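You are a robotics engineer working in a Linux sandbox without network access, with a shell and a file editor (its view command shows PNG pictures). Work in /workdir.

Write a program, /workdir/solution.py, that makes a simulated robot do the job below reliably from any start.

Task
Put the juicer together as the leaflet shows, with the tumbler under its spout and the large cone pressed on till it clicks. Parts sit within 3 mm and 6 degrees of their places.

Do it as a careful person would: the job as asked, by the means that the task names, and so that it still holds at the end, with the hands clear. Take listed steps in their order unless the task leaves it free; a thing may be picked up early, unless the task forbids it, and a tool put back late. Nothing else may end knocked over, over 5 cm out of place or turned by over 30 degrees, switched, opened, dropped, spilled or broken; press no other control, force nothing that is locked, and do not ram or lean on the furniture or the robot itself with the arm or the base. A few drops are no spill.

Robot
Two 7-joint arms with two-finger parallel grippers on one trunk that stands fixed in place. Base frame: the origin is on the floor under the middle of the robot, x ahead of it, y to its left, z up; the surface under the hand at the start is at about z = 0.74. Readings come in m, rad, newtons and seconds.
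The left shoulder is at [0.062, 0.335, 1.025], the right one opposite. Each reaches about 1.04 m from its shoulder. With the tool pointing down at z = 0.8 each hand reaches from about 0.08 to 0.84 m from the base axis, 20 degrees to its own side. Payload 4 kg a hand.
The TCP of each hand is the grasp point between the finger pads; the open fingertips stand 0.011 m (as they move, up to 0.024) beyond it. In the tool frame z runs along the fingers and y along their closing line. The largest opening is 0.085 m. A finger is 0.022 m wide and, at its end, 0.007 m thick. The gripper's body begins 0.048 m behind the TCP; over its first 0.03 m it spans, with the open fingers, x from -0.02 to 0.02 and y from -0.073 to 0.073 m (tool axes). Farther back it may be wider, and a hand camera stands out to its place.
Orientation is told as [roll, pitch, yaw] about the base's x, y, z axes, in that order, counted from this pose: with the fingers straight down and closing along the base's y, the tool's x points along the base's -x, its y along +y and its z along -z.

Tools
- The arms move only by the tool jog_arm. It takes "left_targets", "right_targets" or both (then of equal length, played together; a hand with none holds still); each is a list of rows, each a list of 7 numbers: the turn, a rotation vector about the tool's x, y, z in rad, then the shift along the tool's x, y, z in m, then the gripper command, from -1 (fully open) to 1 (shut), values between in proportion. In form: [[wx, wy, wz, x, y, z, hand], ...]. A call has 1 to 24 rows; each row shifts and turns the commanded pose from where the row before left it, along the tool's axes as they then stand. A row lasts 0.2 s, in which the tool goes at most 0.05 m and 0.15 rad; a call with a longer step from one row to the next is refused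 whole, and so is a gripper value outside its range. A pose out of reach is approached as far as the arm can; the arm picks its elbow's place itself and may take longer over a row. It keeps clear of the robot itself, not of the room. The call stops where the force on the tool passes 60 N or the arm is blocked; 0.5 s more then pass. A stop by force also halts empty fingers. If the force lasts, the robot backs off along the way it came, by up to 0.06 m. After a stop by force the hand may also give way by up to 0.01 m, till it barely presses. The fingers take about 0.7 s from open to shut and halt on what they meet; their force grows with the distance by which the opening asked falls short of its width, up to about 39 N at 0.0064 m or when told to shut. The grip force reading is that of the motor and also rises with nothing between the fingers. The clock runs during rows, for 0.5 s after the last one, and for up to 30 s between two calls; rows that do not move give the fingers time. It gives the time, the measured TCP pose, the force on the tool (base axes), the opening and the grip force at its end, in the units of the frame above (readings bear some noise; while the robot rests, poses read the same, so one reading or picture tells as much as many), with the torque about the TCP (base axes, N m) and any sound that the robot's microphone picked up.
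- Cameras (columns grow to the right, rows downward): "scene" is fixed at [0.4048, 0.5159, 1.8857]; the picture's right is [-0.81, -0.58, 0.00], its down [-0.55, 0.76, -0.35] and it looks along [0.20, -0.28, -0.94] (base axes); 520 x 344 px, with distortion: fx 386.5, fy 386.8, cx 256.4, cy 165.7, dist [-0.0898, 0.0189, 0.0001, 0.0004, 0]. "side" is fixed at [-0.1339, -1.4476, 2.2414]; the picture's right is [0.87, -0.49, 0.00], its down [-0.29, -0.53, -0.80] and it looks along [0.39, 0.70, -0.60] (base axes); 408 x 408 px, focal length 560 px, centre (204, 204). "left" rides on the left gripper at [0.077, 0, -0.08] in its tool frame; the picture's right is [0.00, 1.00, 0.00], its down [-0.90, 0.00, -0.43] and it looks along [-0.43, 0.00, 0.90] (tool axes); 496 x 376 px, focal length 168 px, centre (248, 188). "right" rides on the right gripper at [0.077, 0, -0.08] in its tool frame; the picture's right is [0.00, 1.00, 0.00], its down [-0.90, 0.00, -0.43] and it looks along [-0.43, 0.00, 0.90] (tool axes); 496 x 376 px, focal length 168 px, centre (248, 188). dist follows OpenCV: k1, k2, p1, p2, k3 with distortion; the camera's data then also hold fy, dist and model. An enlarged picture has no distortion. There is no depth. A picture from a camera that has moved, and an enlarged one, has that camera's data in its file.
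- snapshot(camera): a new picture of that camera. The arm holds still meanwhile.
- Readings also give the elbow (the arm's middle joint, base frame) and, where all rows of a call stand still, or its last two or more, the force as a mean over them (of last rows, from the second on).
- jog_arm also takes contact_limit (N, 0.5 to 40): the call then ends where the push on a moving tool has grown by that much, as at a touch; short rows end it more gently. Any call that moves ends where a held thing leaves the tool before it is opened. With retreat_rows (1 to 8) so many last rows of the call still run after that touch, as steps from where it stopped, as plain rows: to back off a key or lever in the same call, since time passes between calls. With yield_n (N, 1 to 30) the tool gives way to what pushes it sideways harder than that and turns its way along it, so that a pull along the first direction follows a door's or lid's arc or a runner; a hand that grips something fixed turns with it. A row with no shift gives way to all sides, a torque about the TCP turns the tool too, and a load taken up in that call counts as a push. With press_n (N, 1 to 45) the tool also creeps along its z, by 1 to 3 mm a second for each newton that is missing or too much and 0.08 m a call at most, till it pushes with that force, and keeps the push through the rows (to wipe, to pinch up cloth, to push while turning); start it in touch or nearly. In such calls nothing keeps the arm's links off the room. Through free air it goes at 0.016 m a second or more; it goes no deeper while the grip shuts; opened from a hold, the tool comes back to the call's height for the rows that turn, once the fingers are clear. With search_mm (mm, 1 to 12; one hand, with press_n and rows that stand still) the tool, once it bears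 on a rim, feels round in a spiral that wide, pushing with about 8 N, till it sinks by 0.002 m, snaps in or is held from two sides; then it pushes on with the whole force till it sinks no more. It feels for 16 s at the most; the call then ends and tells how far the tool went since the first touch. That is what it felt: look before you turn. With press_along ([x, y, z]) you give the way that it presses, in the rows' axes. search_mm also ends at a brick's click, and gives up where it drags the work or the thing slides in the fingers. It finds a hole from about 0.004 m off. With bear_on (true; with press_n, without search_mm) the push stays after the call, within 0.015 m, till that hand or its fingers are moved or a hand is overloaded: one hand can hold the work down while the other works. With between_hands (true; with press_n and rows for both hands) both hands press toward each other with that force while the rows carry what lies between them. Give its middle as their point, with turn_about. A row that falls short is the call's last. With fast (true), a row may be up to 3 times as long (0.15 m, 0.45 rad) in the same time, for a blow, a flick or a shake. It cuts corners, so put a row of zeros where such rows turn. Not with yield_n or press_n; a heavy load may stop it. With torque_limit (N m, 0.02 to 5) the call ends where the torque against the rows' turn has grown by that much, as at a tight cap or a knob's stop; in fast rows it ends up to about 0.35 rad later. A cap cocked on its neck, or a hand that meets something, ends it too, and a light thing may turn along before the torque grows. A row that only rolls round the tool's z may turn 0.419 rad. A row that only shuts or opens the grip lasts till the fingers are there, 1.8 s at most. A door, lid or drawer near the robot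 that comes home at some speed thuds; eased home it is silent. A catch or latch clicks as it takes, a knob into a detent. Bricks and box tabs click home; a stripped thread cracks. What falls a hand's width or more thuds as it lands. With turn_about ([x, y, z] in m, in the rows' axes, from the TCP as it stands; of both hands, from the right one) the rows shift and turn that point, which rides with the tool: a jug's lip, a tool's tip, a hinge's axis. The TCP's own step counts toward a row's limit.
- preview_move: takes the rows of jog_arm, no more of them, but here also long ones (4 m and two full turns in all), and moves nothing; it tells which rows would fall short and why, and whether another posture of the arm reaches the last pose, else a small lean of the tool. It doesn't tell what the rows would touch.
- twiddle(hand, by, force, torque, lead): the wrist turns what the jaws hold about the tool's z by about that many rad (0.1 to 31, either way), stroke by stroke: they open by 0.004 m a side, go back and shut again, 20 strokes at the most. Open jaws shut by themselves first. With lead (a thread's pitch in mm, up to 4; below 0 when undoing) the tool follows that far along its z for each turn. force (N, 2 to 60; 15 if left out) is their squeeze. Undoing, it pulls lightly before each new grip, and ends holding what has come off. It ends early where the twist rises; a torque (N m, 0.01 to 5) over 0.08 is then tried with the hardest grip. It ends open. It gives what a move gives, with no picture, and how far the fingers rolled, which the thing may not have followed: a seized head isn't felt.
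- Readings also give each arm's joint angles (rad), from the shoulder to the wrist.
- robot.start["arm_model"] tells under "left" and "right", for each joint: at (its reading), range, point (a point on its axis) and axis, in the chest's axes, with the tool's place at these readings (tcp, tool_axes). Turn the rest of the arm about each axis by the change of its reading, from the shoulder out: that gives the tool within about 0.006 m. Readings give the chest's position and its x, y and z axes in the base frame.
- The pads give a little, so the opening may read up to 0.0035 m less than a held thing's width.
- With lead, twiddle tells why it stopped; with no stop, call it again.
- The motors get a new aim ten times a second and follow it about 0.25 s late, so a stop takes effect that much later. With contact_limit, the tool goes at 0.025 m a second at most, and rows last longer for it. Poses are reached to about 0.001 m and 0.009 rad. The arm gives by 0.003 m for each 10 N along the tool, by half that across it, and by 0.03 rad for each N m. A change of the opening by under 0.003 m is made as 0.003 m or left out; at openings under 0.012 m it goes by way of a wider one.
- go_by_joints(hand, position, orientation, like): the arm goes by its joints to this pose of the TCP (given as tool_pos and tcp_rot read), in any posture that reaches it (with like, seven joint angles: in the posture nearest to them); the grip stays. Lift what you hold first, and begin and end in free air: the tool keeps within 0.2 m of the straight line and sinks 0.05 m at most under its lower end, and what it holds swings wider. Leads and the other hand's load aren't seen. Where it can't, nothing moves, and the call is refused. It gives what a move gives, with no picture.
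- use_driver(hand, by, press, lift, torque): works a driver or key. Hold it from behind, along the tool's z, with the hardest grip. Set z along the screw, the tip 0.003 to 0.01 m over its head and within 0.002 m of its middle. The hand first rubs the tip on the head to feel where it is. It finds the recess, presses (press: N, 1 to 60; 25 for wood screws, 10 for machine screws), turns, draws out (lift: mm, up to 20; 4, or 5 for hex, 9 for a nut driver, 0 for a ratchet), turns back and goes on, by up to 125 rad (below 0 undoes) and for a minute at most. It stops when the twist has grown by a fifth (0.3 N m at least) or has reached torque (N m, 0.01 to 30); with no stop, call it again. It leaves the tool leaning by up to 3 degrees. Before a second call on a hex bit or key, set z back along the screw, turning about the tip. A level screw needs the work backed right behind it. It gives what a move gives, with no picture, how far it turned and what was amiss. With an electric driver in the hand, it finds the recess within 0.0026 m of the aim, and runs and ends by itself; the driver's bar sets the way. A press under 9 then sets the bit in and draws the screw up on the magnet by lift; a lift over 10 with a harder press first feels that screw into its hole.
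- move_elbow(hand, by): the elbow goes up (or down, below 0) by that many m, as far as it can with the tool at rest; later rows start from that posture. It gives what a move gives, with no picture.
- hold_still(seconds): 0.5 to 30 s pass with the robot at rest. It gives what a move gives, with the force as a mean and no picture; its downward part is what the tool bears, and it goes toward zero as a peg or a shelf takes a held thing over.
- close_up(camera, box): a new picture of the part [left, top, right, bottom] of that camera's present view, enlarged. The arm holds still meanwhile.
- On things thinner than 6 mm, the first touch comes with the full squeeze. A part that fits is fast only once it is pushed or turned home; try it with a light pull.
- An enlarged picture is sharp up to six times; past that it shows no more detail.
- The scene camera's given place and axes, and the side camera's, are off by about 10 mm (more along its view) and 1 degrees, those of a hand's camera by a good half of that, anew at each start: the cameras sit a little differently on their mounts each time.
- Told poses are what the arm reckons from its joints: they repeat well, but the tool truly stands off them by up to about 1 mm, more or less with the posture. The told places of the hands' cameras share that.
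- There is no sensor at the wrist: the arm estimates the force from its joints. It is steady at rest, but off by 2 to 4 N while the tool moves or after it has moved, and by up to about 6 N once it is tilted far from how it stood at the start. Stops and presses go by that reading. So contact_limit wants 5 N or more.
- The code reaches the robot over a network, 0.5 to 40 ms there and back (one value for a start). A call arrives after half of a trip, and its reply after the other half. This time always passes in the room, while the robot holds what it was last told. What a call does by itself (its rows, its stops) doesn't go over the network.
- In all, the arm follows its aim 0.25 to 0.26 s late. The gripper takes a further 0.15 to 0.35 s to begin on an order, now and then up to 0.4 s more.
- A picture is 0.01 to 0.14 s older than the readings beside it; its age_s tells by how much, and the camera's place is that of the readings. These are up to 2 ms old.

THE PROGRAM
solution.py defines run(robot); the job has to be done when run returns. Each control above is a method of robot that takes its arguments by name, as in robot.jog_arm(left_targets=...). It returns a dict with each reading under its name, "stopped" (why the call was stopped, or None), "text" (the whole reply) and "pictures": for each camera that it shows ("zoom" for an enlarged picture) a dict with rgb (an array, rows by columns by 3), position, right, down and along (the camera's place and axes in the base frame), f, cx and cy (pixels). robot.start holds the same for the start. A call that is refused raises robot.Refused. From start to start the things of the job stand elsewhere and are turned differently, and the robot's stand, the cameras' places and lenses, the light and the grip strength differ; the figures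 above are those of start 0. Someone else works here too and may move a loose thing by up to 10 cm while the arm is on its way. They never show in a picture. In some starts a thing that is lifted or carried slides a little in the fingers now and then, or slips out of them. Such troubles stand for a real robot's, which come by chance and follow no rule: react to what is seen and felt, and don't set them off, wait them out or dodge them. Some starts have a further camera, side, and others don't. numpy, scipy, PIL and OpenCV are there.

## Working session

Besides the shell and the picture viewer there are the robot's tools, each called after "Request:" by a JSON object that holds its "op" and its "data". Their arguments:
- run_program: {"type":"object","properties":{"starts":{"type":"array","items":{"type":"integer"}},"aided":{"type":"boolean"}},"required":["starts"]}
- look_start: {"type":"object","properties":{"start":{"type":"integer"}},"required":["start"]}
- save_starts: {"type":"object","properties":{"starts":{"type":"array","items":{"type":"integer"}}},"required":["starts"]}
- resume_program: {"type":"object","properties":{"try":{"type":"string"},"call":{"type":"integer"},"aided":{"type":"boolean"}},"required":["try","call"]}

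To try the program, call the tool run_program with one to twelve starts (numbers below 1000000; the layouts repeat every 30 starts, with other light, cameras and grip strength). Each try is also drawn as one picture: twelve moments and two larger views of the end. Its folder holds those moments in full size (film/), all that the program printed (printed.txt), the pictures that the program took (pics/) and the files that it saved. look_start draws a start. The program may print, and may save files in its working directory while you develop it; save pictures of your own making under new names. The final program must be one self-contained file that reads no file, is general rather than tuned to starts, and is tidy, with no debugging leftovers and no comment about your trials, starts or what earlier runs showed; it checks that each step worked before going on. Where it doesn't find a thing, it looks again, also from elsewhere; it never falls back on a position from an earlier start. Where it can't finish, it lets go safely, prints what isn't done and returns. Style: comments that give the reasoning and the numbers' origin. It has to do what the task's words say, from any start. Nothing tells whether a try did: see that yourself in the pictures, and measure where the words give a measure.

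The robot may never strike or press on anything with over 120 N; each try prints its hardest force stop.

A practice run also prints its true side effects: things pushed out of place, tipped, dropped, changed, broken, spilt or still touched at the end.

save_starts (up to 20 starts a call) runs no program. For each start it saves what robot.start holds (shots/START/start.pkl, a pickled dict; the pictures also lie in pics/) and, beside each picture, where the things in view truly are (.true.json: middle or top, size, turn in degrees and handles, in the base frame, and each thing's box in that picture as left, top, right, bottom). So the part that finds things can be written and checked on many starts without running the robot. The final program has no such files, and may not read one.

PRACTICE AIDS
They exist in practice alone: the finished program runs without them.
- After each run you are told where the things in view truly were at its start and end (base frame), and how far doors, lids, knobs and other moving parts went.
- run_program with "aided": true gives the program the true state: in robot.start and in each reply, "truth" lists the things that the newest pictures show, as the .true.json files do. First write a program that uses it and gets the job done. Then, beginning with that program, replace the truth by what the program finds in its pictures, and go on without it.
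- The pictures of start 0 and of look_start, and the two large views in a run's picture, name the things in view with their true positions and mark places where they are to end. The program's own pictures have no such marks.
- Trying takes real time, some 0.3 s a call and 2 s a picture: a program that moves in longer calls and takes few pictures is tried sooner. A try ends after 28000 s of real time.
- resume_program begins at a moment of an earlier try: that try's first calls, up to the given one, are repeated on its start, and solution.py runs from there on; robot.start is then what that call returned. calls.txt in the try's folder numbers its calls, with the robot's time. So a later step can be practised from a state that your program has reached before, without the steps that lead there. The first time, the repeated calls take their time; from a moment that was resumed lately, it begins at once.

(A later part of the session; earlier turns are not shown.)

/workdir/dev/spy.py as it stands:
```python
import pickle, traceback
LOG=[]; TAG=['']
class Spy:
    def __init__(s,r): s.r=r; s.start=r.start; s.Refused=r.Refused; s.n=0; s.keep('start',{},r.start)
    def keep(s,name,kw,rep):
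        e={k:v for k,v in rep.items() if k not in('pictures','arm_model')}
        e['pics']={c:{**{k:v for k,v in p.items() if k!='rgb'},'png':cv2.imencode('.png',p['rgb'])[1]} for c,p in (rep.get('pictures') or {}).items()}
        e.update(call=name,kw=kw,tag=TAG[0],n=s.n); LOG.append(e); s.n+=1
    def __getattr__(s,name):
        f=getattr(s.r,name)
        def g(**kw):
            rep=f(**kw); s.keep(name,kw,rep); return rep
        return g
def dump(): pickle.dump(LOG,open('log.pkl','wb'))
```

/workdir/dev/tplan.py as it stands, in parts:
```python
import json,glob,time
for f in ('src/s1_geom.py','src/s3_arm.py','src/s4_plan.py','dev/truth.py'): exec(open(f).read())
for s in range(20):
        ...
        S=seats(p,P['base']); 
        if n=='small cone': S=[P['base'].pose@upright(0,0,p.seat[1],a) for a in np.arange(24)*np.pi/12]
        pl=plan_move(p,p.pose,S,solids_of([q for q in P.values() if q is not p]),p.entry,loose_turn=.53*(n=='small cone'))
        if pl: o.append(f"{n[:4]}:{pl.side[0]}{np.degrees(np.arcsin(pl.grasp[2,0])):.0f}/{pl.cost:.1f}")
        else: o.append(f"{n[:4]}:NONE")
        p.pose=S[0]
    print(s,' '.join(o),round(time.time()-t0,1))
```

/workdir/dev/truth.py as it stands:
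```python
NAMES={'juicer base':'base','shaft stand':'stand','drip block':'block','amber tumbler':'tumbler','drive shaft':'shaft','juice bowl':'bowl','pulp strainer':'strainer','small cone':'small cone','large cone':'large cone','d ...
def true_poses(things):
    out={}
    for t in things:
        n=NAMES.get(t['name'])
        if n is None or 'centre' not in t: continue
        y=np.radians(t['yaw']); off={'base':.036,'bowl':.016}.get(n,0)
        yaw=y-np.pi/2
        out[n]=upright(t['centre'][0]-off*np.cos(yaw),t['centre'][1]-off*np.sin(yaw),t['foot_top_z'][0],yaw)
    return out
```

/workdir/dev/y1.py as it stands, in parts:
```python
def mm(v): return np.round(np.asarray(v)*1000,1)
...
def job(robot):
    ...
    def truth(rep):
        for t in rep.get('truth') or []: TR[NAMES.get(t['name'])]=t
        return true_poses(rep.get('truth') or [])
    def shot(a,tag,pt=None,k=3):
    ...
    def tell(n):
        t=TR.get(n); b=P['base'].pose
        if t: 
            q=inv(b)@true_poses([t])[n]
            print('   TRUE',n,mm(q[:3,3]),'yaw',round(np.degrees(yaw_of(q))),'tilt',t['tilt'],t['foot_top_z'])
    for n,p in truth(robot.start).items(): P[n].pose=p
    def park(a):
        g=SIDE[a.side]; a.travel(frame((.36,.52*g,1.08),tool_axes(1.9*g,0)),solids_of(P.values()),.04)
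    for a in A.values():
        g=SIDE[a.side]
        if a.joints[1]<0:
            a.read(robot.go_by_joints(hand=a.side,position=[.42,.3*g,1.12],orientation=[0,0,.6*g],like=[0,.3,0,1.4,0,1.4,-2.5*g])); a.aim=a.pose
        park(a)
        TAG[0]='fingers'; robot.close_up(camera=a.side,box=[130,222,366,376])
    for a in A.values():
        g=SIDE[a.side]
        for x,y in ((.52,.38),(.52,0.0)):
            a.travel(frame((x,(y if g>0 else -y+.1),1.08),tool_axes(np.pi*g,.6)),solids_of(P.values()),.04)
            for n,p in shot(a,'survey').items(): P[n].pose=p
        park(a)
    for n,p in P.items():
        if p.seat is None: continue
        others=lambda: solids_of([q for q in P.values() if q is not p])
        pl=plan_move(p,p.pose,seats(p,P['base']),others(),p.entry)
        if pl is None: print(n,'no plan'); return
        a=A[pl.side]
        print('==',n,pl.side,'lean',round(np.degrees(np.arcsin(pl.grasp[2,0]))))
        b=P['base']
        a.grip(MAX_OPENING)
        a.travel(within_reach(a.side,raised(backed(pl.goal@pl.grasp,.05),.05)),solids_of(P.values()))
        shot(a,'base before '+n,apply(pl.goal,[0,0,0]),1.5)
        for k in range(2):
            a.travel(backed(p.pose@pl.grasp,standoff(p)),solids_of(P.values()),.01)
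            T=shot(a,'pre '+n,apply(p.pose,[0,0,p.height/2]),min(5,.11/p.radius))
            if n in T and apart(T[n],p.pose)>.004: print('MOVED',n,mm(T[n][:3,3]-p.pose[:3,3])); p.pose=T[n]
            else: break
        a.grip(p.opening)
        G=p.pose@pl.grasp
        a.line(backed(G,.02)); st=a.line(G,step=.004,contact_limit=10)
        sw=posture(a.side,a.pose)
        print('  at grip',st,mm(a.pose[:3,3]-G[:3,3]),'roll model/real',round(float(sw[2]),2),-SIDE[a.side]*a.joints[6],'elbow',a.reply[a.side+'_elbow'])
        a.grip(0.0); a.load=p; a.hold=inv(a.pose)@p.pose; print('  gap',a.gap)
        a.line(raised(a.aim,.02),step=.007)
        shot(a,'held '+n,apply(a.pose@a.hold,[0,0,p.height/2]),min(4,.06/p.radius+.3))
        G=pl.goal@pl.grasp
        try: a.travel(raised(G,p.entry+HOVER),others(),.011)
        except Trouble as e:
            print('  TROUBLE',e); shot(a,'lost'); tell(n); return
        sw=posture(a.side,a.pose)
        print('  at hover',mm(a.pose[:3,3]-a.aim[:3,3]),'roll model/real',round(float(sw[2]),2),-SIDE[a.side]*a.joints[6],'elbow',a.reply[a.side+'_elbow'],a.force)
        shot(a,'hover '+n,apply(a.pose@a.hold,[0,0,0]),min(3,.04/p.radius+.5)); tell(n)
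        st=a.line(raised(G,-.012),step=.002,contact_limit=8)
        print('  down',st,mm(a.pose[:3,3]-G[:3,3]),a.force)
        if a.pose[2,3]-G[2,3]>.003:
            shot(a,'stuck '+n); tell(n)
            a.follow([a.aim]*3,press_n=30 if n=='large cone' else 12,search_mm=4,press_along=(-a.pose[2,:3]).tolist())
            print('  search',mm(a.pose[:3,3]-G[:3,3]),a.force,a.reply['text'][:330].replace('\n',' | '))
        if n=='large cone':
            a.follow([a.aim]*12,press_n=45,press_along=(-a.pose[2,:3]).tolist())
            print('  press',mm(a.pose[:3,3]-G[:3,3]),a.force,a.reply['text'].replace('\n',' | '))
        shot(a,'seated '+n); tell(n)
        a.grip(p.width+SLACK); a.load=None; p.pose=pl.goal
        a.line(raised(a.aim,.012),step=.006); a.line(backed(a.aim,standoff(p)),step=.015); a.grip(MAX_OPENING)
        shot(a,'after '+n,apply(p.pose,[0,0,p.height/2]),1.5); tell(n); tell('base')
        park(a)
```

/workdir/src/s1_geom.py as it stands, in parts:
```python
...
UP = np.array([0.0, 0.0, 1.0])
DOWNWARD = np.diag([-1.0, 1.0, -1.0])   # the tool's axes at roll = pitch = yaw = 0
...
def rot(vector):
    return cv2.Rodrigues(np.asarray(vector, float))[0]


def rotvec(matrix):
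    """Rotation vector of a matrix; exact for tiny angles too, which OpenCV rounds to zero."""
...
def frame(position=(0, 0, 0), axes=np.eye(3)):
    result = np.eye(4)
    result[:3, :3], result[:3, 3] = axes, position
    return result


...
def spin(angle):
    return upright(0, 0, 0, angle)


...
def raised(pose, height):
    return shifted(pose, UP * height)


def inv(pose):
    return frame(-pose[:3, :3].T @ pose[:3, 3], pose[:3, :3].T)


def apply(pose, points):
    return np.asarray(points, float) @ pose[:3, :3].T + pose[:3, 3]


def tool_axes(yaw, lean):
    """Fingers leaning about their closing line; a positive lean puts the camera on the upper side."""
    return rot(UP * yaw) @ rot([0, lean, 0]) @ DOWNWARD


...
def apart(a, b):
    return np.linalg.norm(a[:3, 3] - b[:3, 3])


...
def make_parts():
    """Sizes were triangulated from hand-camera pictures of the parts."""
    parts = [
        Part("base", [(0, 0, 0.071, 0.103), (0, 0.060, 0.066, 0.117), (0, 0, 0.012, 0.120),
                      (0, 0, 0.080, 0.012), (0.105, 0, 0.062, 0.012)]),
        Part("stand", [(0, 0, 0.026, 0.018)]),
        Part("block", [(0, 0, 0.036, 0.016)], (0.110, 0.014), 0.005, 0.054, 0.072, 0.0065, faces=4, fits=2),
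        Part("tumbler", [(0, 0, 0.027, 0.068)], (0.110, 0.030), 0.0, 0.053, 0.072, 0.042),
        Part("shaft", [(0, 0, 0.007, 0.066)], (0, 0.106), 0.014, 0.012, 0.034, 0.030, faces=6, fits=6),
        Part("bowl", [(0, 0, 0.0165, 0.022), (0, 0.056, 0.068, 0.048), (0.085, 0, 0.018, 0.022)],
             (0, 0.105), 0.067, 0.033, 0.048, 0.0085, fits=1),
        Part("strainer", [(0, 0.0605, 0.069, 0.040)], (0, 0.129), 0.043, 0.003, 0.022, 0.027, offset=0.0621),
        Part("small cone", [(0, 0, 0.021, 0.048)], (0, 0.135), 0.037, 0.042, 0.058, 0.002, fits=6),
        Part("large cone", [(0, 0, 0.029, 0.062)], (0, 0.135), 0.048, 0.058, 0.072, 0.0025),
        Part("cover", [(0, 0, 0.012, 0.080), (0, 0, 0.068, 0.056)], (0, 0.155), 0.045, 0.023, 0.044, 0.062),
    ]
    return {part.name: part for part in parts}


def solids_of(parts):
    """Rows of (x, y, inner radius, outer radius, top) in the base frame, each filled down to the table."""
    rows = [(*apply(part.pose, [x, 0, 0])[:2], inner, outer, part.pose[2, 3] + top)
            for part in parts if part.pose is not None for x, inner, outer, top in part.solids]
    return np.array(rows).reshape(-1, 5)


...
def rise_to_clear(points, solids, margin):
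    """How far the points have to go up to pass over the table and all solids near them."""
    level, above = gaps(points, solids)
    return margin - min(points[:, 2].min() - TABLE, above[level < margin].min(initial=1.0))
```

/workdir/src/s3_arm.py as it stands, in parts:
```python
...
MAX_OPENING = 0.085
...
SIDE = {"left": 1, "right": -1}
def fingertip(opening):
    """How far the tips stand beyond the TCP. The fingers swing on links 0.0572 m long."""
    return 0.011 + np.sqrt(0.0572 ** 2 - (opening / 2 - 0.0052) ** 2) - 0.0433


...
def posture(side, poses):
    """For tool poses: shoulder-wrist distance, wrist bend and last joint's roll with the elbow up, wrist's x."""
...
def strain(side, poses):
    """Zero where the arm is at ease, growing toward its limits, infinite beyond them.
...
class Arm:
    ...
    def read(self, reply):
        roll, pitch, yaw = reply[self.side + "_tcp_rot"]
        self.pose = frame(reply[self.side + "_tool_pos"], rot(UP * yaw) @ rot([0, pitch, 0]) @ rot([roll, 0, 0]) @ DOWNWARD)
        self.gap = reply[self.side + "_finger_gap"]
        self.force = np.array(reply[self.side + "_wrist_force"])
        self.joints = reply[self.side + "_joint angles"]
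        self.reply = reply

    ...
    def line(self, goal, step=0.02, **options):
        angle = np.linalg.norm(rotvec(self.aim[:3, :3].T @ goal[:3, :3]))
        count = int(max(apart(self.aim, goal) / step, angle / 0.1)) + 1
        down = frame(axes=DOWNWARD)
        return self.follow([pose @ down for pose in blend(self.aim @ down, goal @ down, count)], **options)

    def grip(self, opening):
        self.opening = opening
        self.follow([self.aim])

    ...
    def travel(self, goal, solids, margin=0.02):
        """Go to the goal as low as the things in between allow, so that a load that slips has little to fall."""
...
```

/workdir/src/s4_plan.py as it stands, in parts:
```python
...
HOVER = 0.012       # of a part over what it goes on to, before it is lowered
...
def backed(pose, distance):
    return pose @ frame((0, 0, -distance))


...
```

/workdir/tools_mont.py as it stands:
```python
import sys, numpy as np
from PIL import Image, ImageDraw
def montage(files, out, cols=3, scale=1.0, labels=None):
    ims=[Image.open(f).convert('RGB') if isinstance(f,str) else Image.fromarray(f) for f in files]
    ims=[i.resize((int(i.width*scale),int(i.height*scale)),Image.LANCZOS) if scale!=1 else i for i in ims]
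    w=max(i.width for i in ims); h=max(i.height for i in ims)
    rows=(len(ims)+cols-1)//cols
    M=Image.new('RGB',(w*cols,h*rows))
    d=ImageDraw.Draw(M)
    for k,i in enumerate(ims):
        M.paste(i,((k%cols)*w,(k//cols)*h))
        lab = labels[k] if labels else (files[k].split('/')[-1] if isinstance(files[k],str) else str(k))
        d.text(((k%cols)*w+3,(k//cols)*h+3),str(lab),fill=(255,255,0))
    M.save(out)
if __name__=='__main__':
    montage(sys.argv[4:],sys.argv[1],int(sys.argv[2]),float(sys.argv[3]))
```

```bash
cd /workdir; cat > dev/pr.sh <<'E'
#!/bin/bash
sed -E 's/stopped in row ([0-9]+) \([a-z]+ hand\): the force on the tool changed by as much as was asked; the commanded pose now lies on the row.s line, as far along as the tool got/TOUCH\1/; s/ t: [0-9.]+ \| left_tool.*chest axes: [^|]*//; s/ t: [0-9.]+ \| left_tool.*//' $1
E
chmod +x dev/pr.sh; dev/pr.sh runs/007_start5/printed.txt; dev/pr.sh runs/007_start2/printed.txt | grep -E "==|down|search|stuck"; dev/pr.sh runs/007_start4/printed.txt | grep -E "==|down|search|stuck"; python - <<'E'
import pickle
for s in (2,4,5):
  L=pickle.load(open(f'runs/007_start{s}/log.pkl','rb'))
  for i,e in enumerate(L):
    if 'press_n' in e['kw']: print(s,e['t']-L[i-1]['t'],[l for l in e['text'].split('\n') if not l.startswith(('left','right','chest','t:'))],set(e)-set(L[1]))
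E
```

```text
== block left lean -10
  at grip None [-0.1  1.2 -0.4] roll model/real -1.1 -0.81 elbow [0.337, 0.2749, 1.337]
  gap 0.0541
  at hover [-0.1  1.  -0.8] roll model/real -2.27 -1.859 elbow [0.399, 0.274, 1.2669] [-0.4  0.   1.4]
   TRUE block [110.9  -1.2  30. ] yaw 0 tilt 0 [0.77, 0.786]
  down TOUCH13 [ 1.   0.2 -0.1] [-0.2 -0.5  1. ]
   TRUE block [110.2   0.   14. ] yaw 0 tilt 0 [0.754, 0.77]
   TRUE block [110.   -0.9  14. ] yaw 0 tilt 0 [0.754, 0.77]
   TRUE base [0. 0. 0.] yaw 0 tilt 0 [0.74, 0.86]
== tumbler left lean 0
MOVED tumbler [-49.  28.   0.]
MOVED tumbler [-14.   9.   0.]
  at grip None [ 0.   1.2 -0.1] roll model/real -2.06 -1.417 elbow [0.3171, 0.264, 1.3509]
  gap 0.0532
  at hover [0.1 1.2 0.1] roll model/real -2.18 -1.84 elbow [0.405, 0.2841, 1.262] [ 0.3  1.1 -0.8]
   TRUE tumbler [110.   -0.9  42. ] yaw 135 tilt 0 [0.782, 0.85]
  down TOUCH11 [0.3 0.8 0.1] [-0.7 -0.8  1.5]
   TRUE tumbler [110.2   0.   30. ] yaw 135 tilt 0 [0.77, 0.838]
   TRUE tumbler [110.2   0.   30. ] yaw 135 tilt 0 [0.77, 0.838]
   TRUE base [0. 0. 0.] yaw 0 tilt 0 [0.74, 0.86]
== shaft left lean 15
  at grip None [-0.9  0.9 -0.4] roll model/real -1.12 -0.721 elbow [0.3839, 0.179, 1.247]
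  gap 0.0121
  at hover [-0.4  0.6 -0.5] roll model/real -0.56 -0.401 elbow [0.383, 0.293, 1.2919] [-0.8 -0.8 -0.2]
   TRUE shaft [ -1.1  -0.  132. ] yaw 60 tilt 0 [0.872, 0.938]
  down TOUCH19 [-0.4  0.6 -1.3] [-0.1  0.   2.4]
   TRUE shaft [-1.00e-01 -3.00e-01  1.05e+02] yaw 60 tilt 0 [0.845, 0.911]
   TRUE shaft [-1.00e-01 -3.00e-01  1.05e+02] yaw 60 tilt 0 [0.845, 0.911]
   TRUE base [0. 0. 0.] yaw 0 tilt 0 [0.74, 0.86]
== bowl left lean 15
  at grip None [0.1 0.6 0.3] roll model/real -1.2 -0.675 elbow [0.3631, 0.432, 1.2991]
  gap 0.0328
  at hover [ 0.4  0.2 -1.1] roll model/real -0.23 -0.103 elbow [0.3659, 0.2751, 1.3081] [-1.1  0.5 -0.3]
   TRUE bowl [ -1.6   0.2 182. ] yaw 0 tilt 0 [0.922, 0.971]
  down TOUCH17 [-0.3  0.8  5.4] [ 0.1 -0.1  1.5]
   TRUE bowl [  0.1  -1.2 100. ] yaw 0 tilt 5 [0.84, 0.907]
  search [-1.4  0.8 -0.3] [-0.7 -0.2  2.7]
   TRUE bowl [  0.4   0.  105. ] yaw -1 tilt 0 [0.845, 0.893]
   TRUE bowl [  0.4   0.  105. ] yaw -1 tilt 0 [0.845, 0.893]
   TRUE base [0. 0. 0.] yaw 0 tilt 0 [0.74, 0.86]
== strainer left lean 25
  at grip None [ 0.1  0.1 -1. ] roll model/real 0.6 0.698 elbow [0.3861, 0.1389, 1.2099]
  gap 0.0041
  at hover [ 0.2  0.4 -1.2] roll model/real 0.4 0.517 elbow [0.3131, 0.2869, 1.3579] [-0.2 -0.4 -0.6]
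   TRUE strainer [ -3.    0.5 183. ] yaw -12 tilt 3 [0.923, 0.971]
  down TOUCH8 [0.8 0.1 0.1] [ 0.  -0.3  2.9]
   TRUE strainer [ -2.8   1.4 130. ] yaw -13 tilt 2 [0.87, 0.916]
   TRUE strainer [ -2.1   0.2 130. ] yaw -13 tilt 0 [0.87, 0.91]
   TRUE base [0. 0. 0.] yaw 0 tilt 0 [0.74, 0.86]
== small cone left lean 15
  at grip None [ 0.5 -1.1 -0.7] roll model/real -2.32 -1.473 elbow [0.2891, 0.517, 1.3239]
  gap 0.042
  at hover [ 1.4  0.1 -0.3] roll model/real -0.55 -0.424 elbow [0.377, 0.2841, 1.298] [-0.7  0.2 -0.5]
   TRUE small cone [ -1.3  -1.  184. ] yaw 120 tilt 1 [0.924, 0.973]
  down TOUCH6 [ 1.9 -1.   0.2] [-0.9  0.3  2.2]
   TRUE small cone [ -1.1  -0.  136. ] yaw 120 tilt 1 [0.876, 0.924]
   TRUE small cone [ -1.1  -0.  136. ] yaw 120 tilt 0 [0.876, 0.924]
   TRUE base [0. 0. 0.] yaw 0 tilt 0 [0.74, 0.86]
== large cone right lean 25
  at grip None [-0.6 -0.5 -0. ] roll model/real -2.19 -1.489 elbow [0.3158, -0.142, 1.3009]
  gap 0.058
  at hover [ 1.  -1.9  0.6] roll model/real -0.11 -0.18 elbow [0.3549, -0.1679, 1.2771] [ 0.3 -2.3  0.3]
   TRUE large cone [ -0.4   2.9 195. ] yaw -165 tilt 0 [0.935, 0.997]
  down TOUCH12 [ 2.1 -0.5  3.4] [ 0.2 -0.6  0.4]
   TRUE large cone [ -1.8   1.2 137. ] yaw -165 tilt 1 [0.877, 0.94]
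  search [ 1.1 -2.5  3.7] [3.5 5.1 6.9]
  press [ 2.9 -0.6 -1.2] [-2.1 -0.3  3.8]| stops so far: 1 | stopped in row 12 (right hand): the arm was blocked (hand on something outside); the commanded pose is now the measured one
   TRUE large cone [ -2.8   1.4 137. ] yaw -165 tilt 2 [0.877, 0.941]
   TRUE large cone [-1.00e-01 -3.00e-01  1.38e+02] yaw -165 tilt 0 [0.878, 0.94]
   TRUE base [0. 0. 0.] yaw 0 tilt 0 [0.74, 0.86]
== cover left lean 20
  at grip None [ 0.8  1.7 -0.1] roll model/real 1.46 1.187 elbow [0.3148, 0.3099, 1.3591]
  gap 0.024
  at hover [ 0.7  1.  -0.6] roll model/real 0.09 0.192 elbow [0.332, 0.272, 1.34] [ 0.   0.8 -0.2]
   TRUE cover [  0.6  -1.5 211. ] yaw -75 tilt 0 [0.951, 1.031]
  down TOUCH8 [1.1 0.6 0.7] [ 0.1 -0.3  1.8]
   TRUE cover [ -0.4  -1.2 156. ] yaw -75 tilt 0 [0.896, 0.976]
   TRUE cover [  1.6  -1.7 156. ] yaw -75 tilt 0 [0.896, 0.976]
   TRUE base [0. 0. 0.] yaw 0 tilt 0 [0.74, 0.86]
== block right lean -10
  down TOUCH12 [ 0.8 -0.3  0.5] [-1.3  2.2  1.4]
== tumbler right lean 10
  down TOUCH11 [ 1.5 -0.4 -0.6] [-1.8  1.4  0.6]
== shaft left lean 15
  down TOUCH20 [ 1.2  1.1 -1.7] [ 0.3 -1.4  1.8]
== bowl left lean 15
  down TOUCH20 [0.4 1.2 0.6] [ 0.6 -1.8  1.8]
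== strainer left lean 20
  down TOUCH16 [ 0.8 -1.1 34.8] [-1.9 -0.9  4.3]
  search [-1.3 -1.   3.2] [-1.7  1.   3.2]
== small cone left lean 15
  down TOUCH11 [ 0.1 -1.9 35.7] [0.1 0.3 0.9]
  search [1.8 1.  1.1] [-1.9 -1.6  7.9]
== large cone right lean 25
  down TOUCH11 [1.8 0.1 2.5] [-0.5  3.7  1.2]
== cover left lean 20
  down TOUCH9 [-0.8  0.   0.1] [-1.1  1.1  1.1]
== block right lean -10
  down TOUCH11 [-0.6  0.1 -0.5] [ 0.  -1.1  1.7]
== tumbler right lean 0
  down TOUCH11 [0.6 0.5 0.9] [ 1.7 -0.9  1.2]
== shaft right lean 10
  down TOUCH19 [ 0.1  0.  -1.2] [ 1.2 -0.5  0.5]
== bowl left lean 15
  down TOUCH12 [-1.8 -2.  16.7] [0.6 0.7 2.9]
  search [ 0.9 -2.3  1.5] [1.  1.1 1.1]
== strainer right lean 10
  down TOUCH7 [0.2 0.7 3.6] [ 0.  -1.5  1.4]
  search [-4.  -2.3  2.5] [ 3.1 -0.1  7.1]
== small cone right lean 10
  down TOUCH5 [1.  0.4 2.3] [ 0.3 -0.4  1. ]
== large cone left lean 15
  down TOUCH10 [-0.3 -0.6  3. ] [-0.3  0.3  3.4]
  search [-0.5  1.7  2.6] [0.5 0.2 9.3]
== cover left lean 20
  down TOUCH9 [-0.3 -0.3  1.2] [0.6 1.  0.8]Traceback (most recent call last):
  File "<stdin>", line 5, in <module>
KeyError: 't'
```

View /workdir/runs/007_start5/film.png

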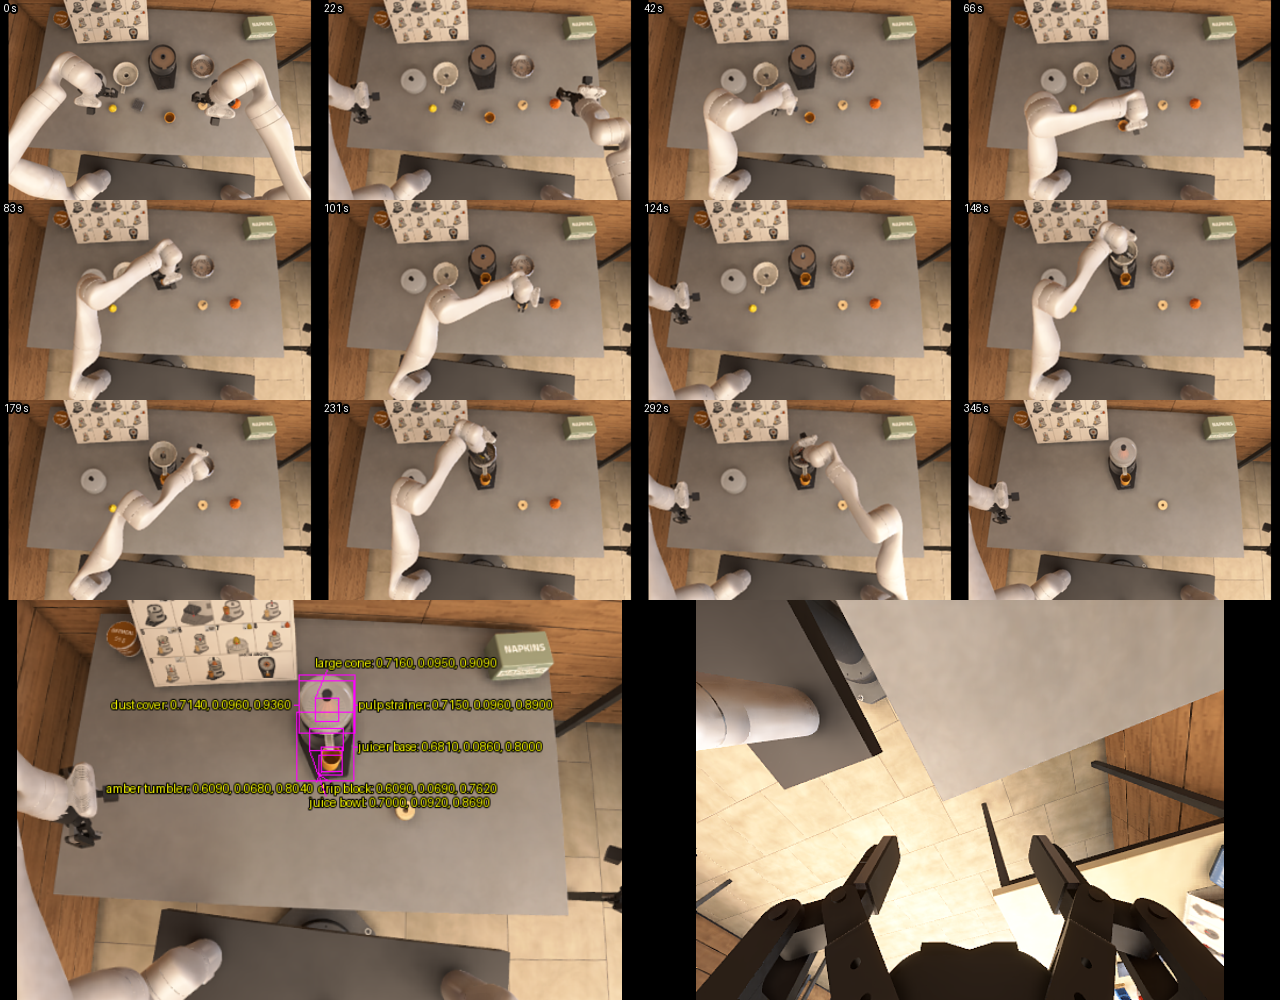

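```bash
cd /workdir; python - <<'E'
import pickle
for s in (2,4,5):
  L=pickle.load(open(f'runs/007_start{s}/log.pkl','rb'))
  t=0
  for i,e in enumerate(L):
    if 'press_n' in e['kw'] or 'heard' in e['text']: print(s,i,round(e['t']-t,1),[l for l in e['text'].split('\n') if not l.startswith(('left','right','chest','t:'))],{k:e[k] for k in set(e)-set(L[1]) if 'mean' not in k})
    t=e.get('t',t)
print([ (e['call'],list(e)) for e in L if e['call']=='close_up'][0])
print([ (e['call'],list(e)) for e in L if e['call']=='snapshot'][0])
print([e['text'] for e in L if e['call']=='close_up'][0][:600])
E
```

```text
2 115 4.5 ['the left tool went since the first touch: [-0.0024, 0.0002, -0.0315]', 'stopped in row 3 (left hand): it sank and bears again, or is held from two sides; the commanded pose is now the measured one'] {'stopped in row 3 (left hand)': 'it sank and bears again, or is held from two sides; the commanded pose is now the measured one', 'the left tool went since the first touch': [-0.0024, 0.0002, -0.0315]}
2 139 19.8 ['the left tool went since the first touch: [0.0017, 0.0013, -0.0003]'] {'the left tool went since the first touch': [0.0017, 0.0013, -0.0003]}
2 162 3.5 ['heard: snap', 'stops so far: 1', 'stopped in row 12 (right hand): the arm was blocked (hand on something outside); the commanded pose is now the measured one'] {'stopped in row 12 (right hand)': 'the arm was blocked (hand on something outside); the commanded pose is now the measured one', "right joints allow a turn about the tool's z of": [3.316, -3.665], 'heard': 'snap', 'stops so far': 1}
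4 96 4.2 ['the left tool went since the first touch: [0.0026, 0.0, -0.0151]', 'stopped in row 3 (left hand): it sank and bears again, or is held from two sides; the commanded pose is now the measured one'] {'stopped in row 3 (left hand)': 'it sank and bears again, or is held from two sides; the commanded pose is now the measured one', 'the left tool went since the first touch': [0.0026, 0.0, -0.0151]}
4 120 17.1 ['the right tool went since the first touch: [-0.0042, -0.0029, -0.0012]'] {"right joints allow a turn about the tool's z of": [4.189, -2.793], 'the right tool went since the first touch': [-0.0042, -0.0029, -0.0012]}
4 166 17.1 ['the left tool went since the first touch: [-0.0001, 0.0022, -0.0002]'] {'the left tool went since the first touch': [-0.0001, 0.0022, -0.0002]}
4 167 3.0 ['heard: snap'] {'heard': 'snap'}
5 96 8.4 ['the left tool went since the first touch: [-0.0012, 0.0002, -0.0054]', 'stopped in row 3 (left hand): it sank and bears again, or is held from two sides; the commanded pose is now the measured one'] {'stopped in row 3 (left hand)': 'it sank and bears again, or is held from two sides; the commanded pose is now the measured one', 'the left tool went since the first touch': [-0.0012, 0.0002, -0.0054]}
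5 166 17.2 ['the right tool went since the first touch: [-0.0015, -0.0027, 0.0005]'] {"right joints allow a turn about the tool's z of": [3.316, -3.491], 'the right tool went since the first touch': [-0.0015, -0.0027, 0.0005]}
5 167 3.4 ['stops so far: 1', 'stopped in row 12 (right hand): the arm was blocked (hand on something outside); the commanded pose is now the measured one'] {'stopped in row 12 (right hand)': 'the arm was blocked (hand on something outside); the commanded pose is now the measured one', "right joints allow a turn about the tool's z of": [3.316, -3.665], 'stops so far': 1}
('close_up', ['stopped', 'text', '2.10 times; it has an f, cx and cy of its own', 'truth', 'pics', 'call', 'kw', 'tag', 'n'])
('snapshot', ['stopped', 'text', 'taken', 'truth', 'pics', 'call', 'kw', 'tag', 'n'])
2.10 times; it has an f, cx and cy of its own
```

```bash
cd /workdir; cat > dev/lg.py <<'E'
import pickle,sys,cv2,numpy as np
sys.path[:0]=['.']
from tools_mont import montage
def load(run):
    L=pickle.load(open(f'runs/{run}/log.pkl','rb')); last=L[0]
    for e in L:
        if 'left_tool_pos' in e: last=e
        e['state']=last
    return L
def img(p): return cv2.imdecode(p['png'],1)
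def pic(e):
    p=dict(list(e['pics'].values())[0]); p['rgb']=img(p); return p
if __name__=='__main__':
    run,pat,cols,sc=sys.argv[1:5]
    import re
    E=[e for r in run.split(',') for e in load(r) if e['pics'] and e['call']!='start' and re.search(pat,e['tag'])]
    montage([pic(e)['rgb'] for e in E],'v/a.png',int(cols),float(sc),[f"{e['n']} {e['tag']}" for e in E]); print(len(E))
E
python dev/lg.py 007_start5,007_start2 'survey|fingers' 4 0.95
```

```text
12
```

View /workdir/v/a.png

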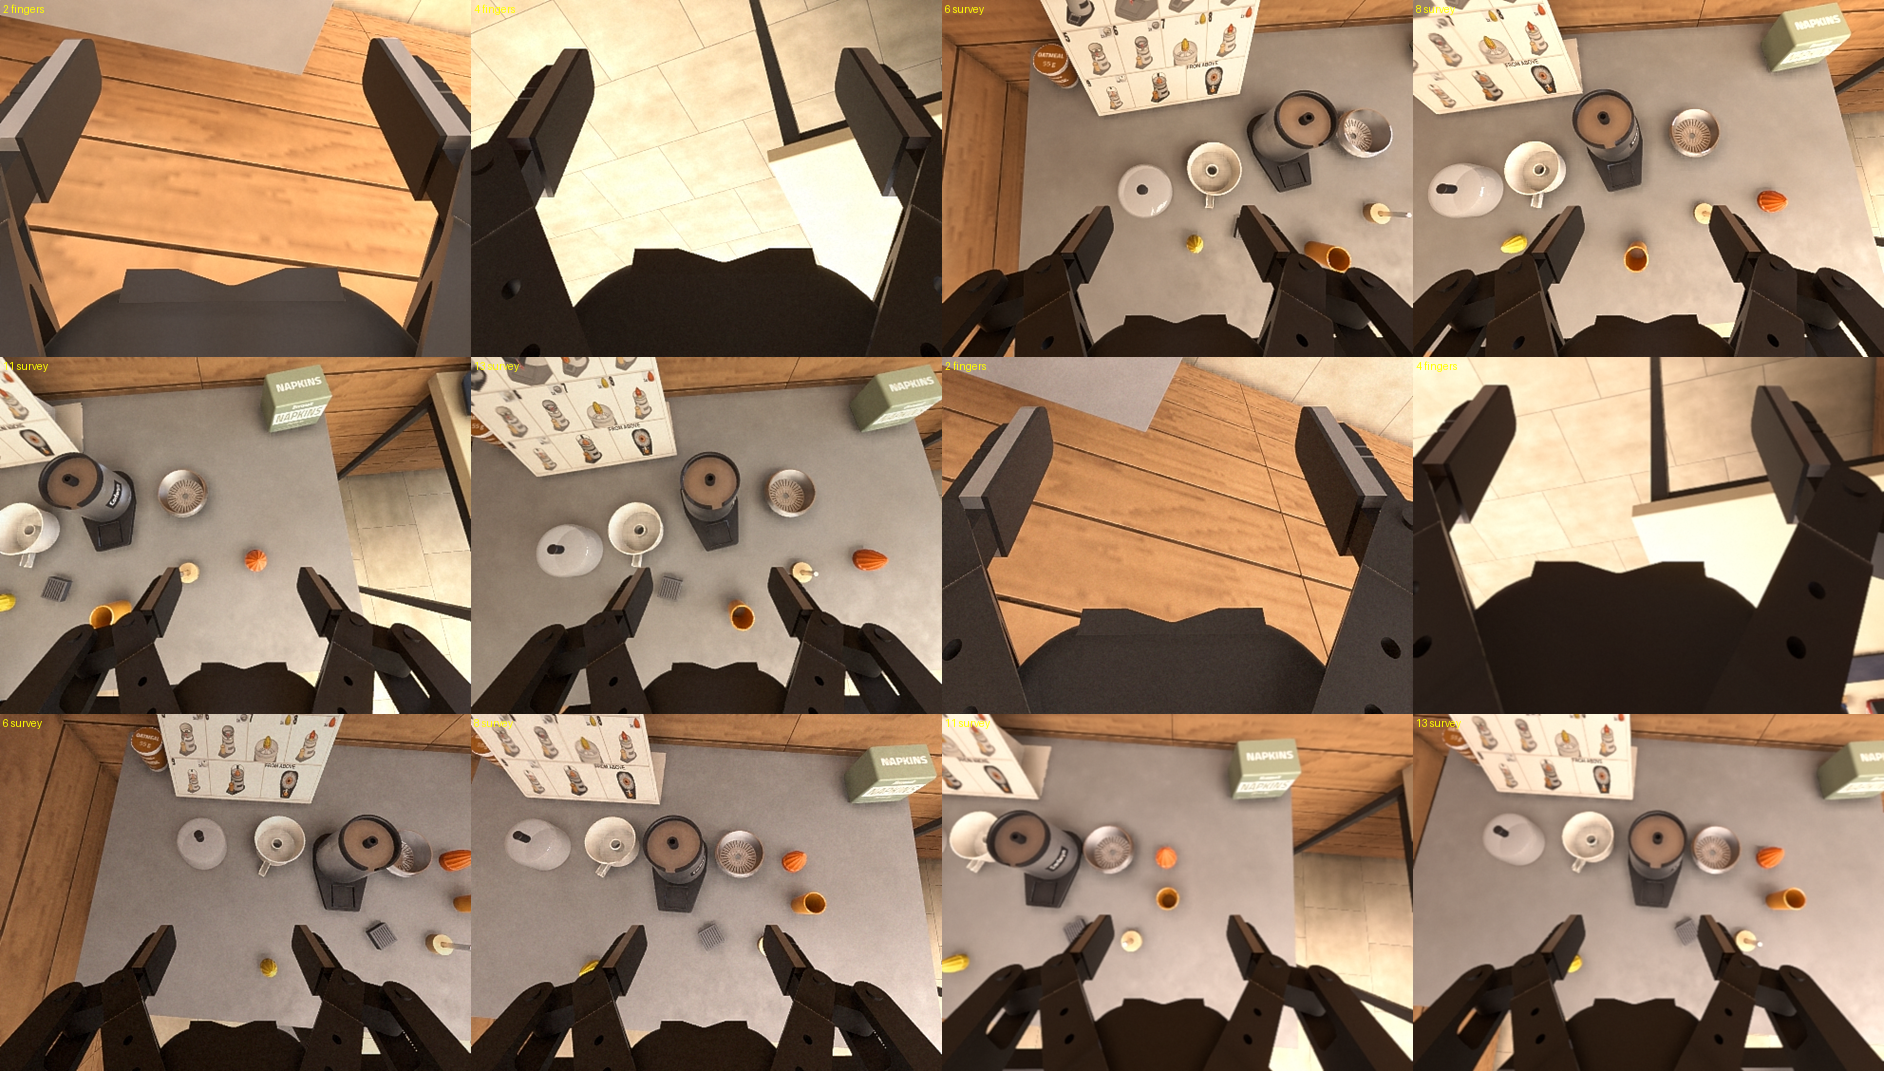

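```bash
cd /workdir; python dev/lg.py 007_start5 'pre|held|hover' 6 0.64
```

```text
25
```

View /workdir/v/a.png

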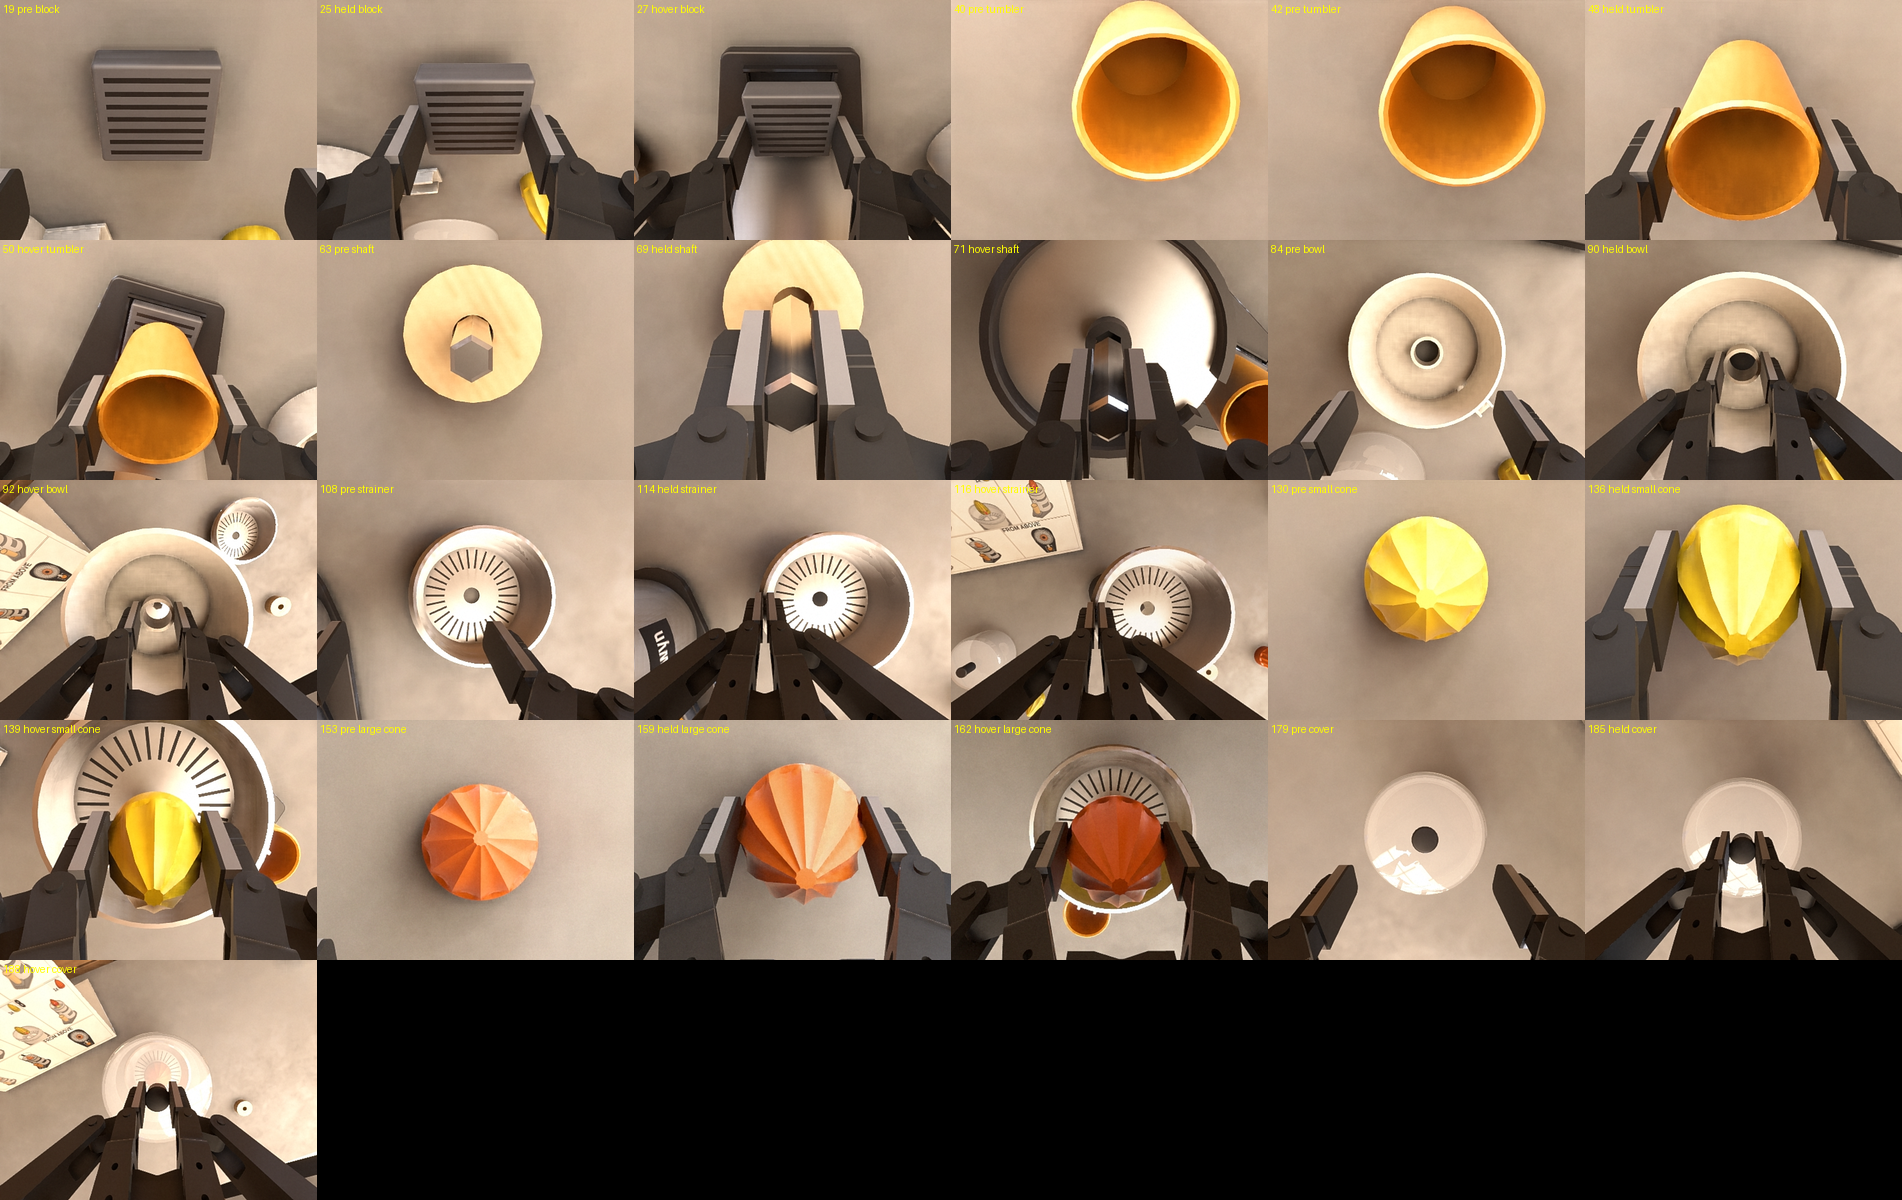

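```bash
cd /workdir; python - <<'E'
s=open('src/s1_geom.py').read()
s=s.replace("(0, 0.106), 0.014,","(0, 0.105), 0.015,").replace("(0, 0.129), 0.043","(0, 0.130), 0.041").replace("(0, 0.135), 0.037","(0, 0.136), 0.035").replace("(0, 0.135), 0.048","(0, 0.138), 0.046").replace("(0, 0.155), 0.045","(0, 0.156), 0.042").replace("(0, 0.105), 0.067","(0, 0.105), 0.066")
open('src/s1_geom.py','w').write(s)
s=open('src/s3_arm.py').read()
s=s.replace('''    def grip(self, opening):''','''    def settle(self, goal):
        """Take out the millimetre or so by which the tool stays off its commanded pose."""
        for _ in range(3):
            if apart(self.pose, goal) < 0.0004 and np.linalg.norm(rotvec(goal[:3, :3].T @ self.pose[:3, :3])) < 0.005:
                break
            self.aim = self.pose
            self.line(goal)
        self.aim = goal

    def grip(self, opening):''')
open('src/s3_arm.py','w').write(s)
s=open('src/s4_plan.py').read()
s+='''
CAMERA = frame((0.077, 0, -0.08), np.array([[0, -0.9029, -0.4299], [1, 0, 0], [0, -0.4299, 0.9029]]))


def easiest(arm, poses, solids, margin=0.015):
    """Of the given tool poses, the clear one that strains the arm least; None if there is none."""
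    poses, outline = np.array(poses), arm.outline()
    costs = strain(arm.side, poses) + 0.05 * np.abs(posture(arm.side, poses)[2]) + 0.002 * np.arange(len(poses))
    for i in np.argsort(costs):
        if np.isfinite(costs[i]) and rise_to_clear(apply(poses[i], outline), solids, margin) <= 0:
            return poses[i]
    return None


def viewpoints(target, direction, distance):
    """Tool poses whose camera looks at the target along the direction, rolled every way about it."""
    direction = np.asarray(direction, float) / np.linalg.norm(direction)
    axes = rot(np.cross(-UP, direction) / max(np.hypot(*direction[:2]), 1e-9) * np.arccos(-direction[2])) @ DOWNWARD
    return [frame(target - distance * direction, axes) @ spin(roll) @ inv(CAMERA) for roll in np.arange(24) * np.pi / 12]

'''
open('src/s4_plan.py','w').write(s)
s=open('dev/y1.py').read()
s=s.replace("""        TAG[0]='fingers'; robot.close_up(camera=a.side,box=[130,222,366,376])
""","")
s=s.replace("""        for x,y in ((.52,.38),(.52,0.0)):
            a.travel(frame((x,(y if g>0 else -y+.1),1.08),tool_axes(np.pi*g,.6)),solids_of(P.values()),.04)
            for n,p in shot(a,'survey').items(): P[n].pose=p
""","""        for x,y,lean in ((.54,.36,.65),(.50,.32,.15),(.50,.08,.15),(.54,.04,.65)):
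            a.travel(frame((x,y*g+.07,1.08),tool_axes(np.pi*g,lean)),solids_of(P.values()),.04)
            for n,p in shot(a,'survey').items(): P[n].pose=p
            if lean>.5: TAG[0]='fingers'; robot.close_up(camera=a.side,box=[110,170,386,376])
""")
s=s.replace("for k in range(2):\n            a.travel(backed","for k in range(4):\n            a.travel(backed").replace("p.pose=T[n]\n            else: break","p.pose=T[n]; robot.hold_still(seconds=1)\n            else: break")
s=s.replace("""        if pl is None: print(n,'no plan'); return
""","""        if pl is None: print(n,'no plan'); return
""")
s=s.replace("a.line(backed(G,.02)); st=","a.line(backed(G,.02)); e0=mm(a.pose[:3,3]-a.aim[:3,3]); a.settle(backed(G,.02)); print('  settle',e0,mm(a.pose[:3,3]-a.aim[:3,3])); st=")
s=s.replace("""        try: a.travel(raised(G,p.entry+HOVER),others(),.011)
""","""        try:
            if n=='small cone':
                g=SIDE[a.side]; v=A['left' if g<0 else 'right']; C=np.array([.5,.04*g,1.0])
                show=easiest(a,[frame(C,rot([-g*.95,0,0]))@spin(k*np.pi/12)@inv(a.hold) for k in range(24)],others())
                vp=easiest(v,viewpoints(C,[0,g,.17],.2),others())
                a.travel(show,others()); v.travel(vp,others())
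                shot(v,'under',C,6); tell(n); shot(v,'underwide'); park(v)
            a.travel(raised(G,p.entry+HOVER),others(),.011); a.settle(a.aim)
""")
s=s.replace("shot(a,'lost'); tell(n); return","robot.hold_still(seconds=2); shot(a,'lost'); truth(robot.snapshot(camera='side' if 'side' in robot.start['pictures'] else 'scene')); tell(n); print('  lost at',mm(a.pose[:3,3])); return")
s=s.replace("if a.pose[2,3]-G[2,3]>.003:","if a.pose[2,3]-G[2,3]>.004:").replace("press_n=30 if n=='large cone' else 12","press_n=10").replace(",a.reply['text'][:330].replace('\\n',' | '))",",a.reply['stopped'])")
i=s.index("        if n=='large cone':\n            a.follow"); j=s.index("        shot(a,'seated")
s=s[:i]+s[j:]
s=s.replace("""        park(a)
""","""        park(a)
""")
s=s[:s.rindex("        park(a)")]+'''        if n=='large cone':
            tipp=apply(p.pose,[0,0,.062])
            def cand(lean): return [frame(tipp-tool_axes(y,lean)@[-np.clip(lean*.015,-.006,.006),0,fingertip(0)],tool_axes(y,lean)) for y in np.arange(24)*np.pi/12]
            best=min((float(strain(s_,raised(c,.02)))+(l/.3)**2,s_,i,l) for s_ in SIDE for l in np.radians([0,5,10,15,20,25,30]) for i,c in enumerate(cand(l)))
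            print('  press with',best)
            if best[1]!=a.side: park(a); a=A[best[1]]
            G=cand(best[3])[best[2]]
            a.grip(0.0); a.travel(raised(G,.015),solids_of(P.values()),.005); a.settle(a.aim)
            st=a.line(raised(G,-.006),step=.002,contact_limit=8); f0=a.force
            for k in range(14):
                print('   press',mm(a.pose[:3,3]-G[:3,3]),a.force,a.reply.get('heard'),a.reply['stopped'] and a.reply['stopped'][:60])
                if a.reply.get('heard') or a.force[2]>48: break
                cur=a.pose; a.aim=cur; g2=G.copy(); g2[2,3]=cur[2,3]-.002
                a.line(g2)
            a.aim=a.pose; a.line(raised(a.aim,.03),step=.01); a.grip(MAX_OPENING); shot(a,'pressed'); tell(n); tell('base')
        park(a)
'''
open('dev/y1.py','w').write(s)
E
cat src/s1_geom.py src/s3_arm.py src/s4_plan.py dev/truth.py dev/spy.py dev/y1.py > solution.py; python -c "import ast;ast.parse(open('solution.py').read())"
```

```text
(no output)
```

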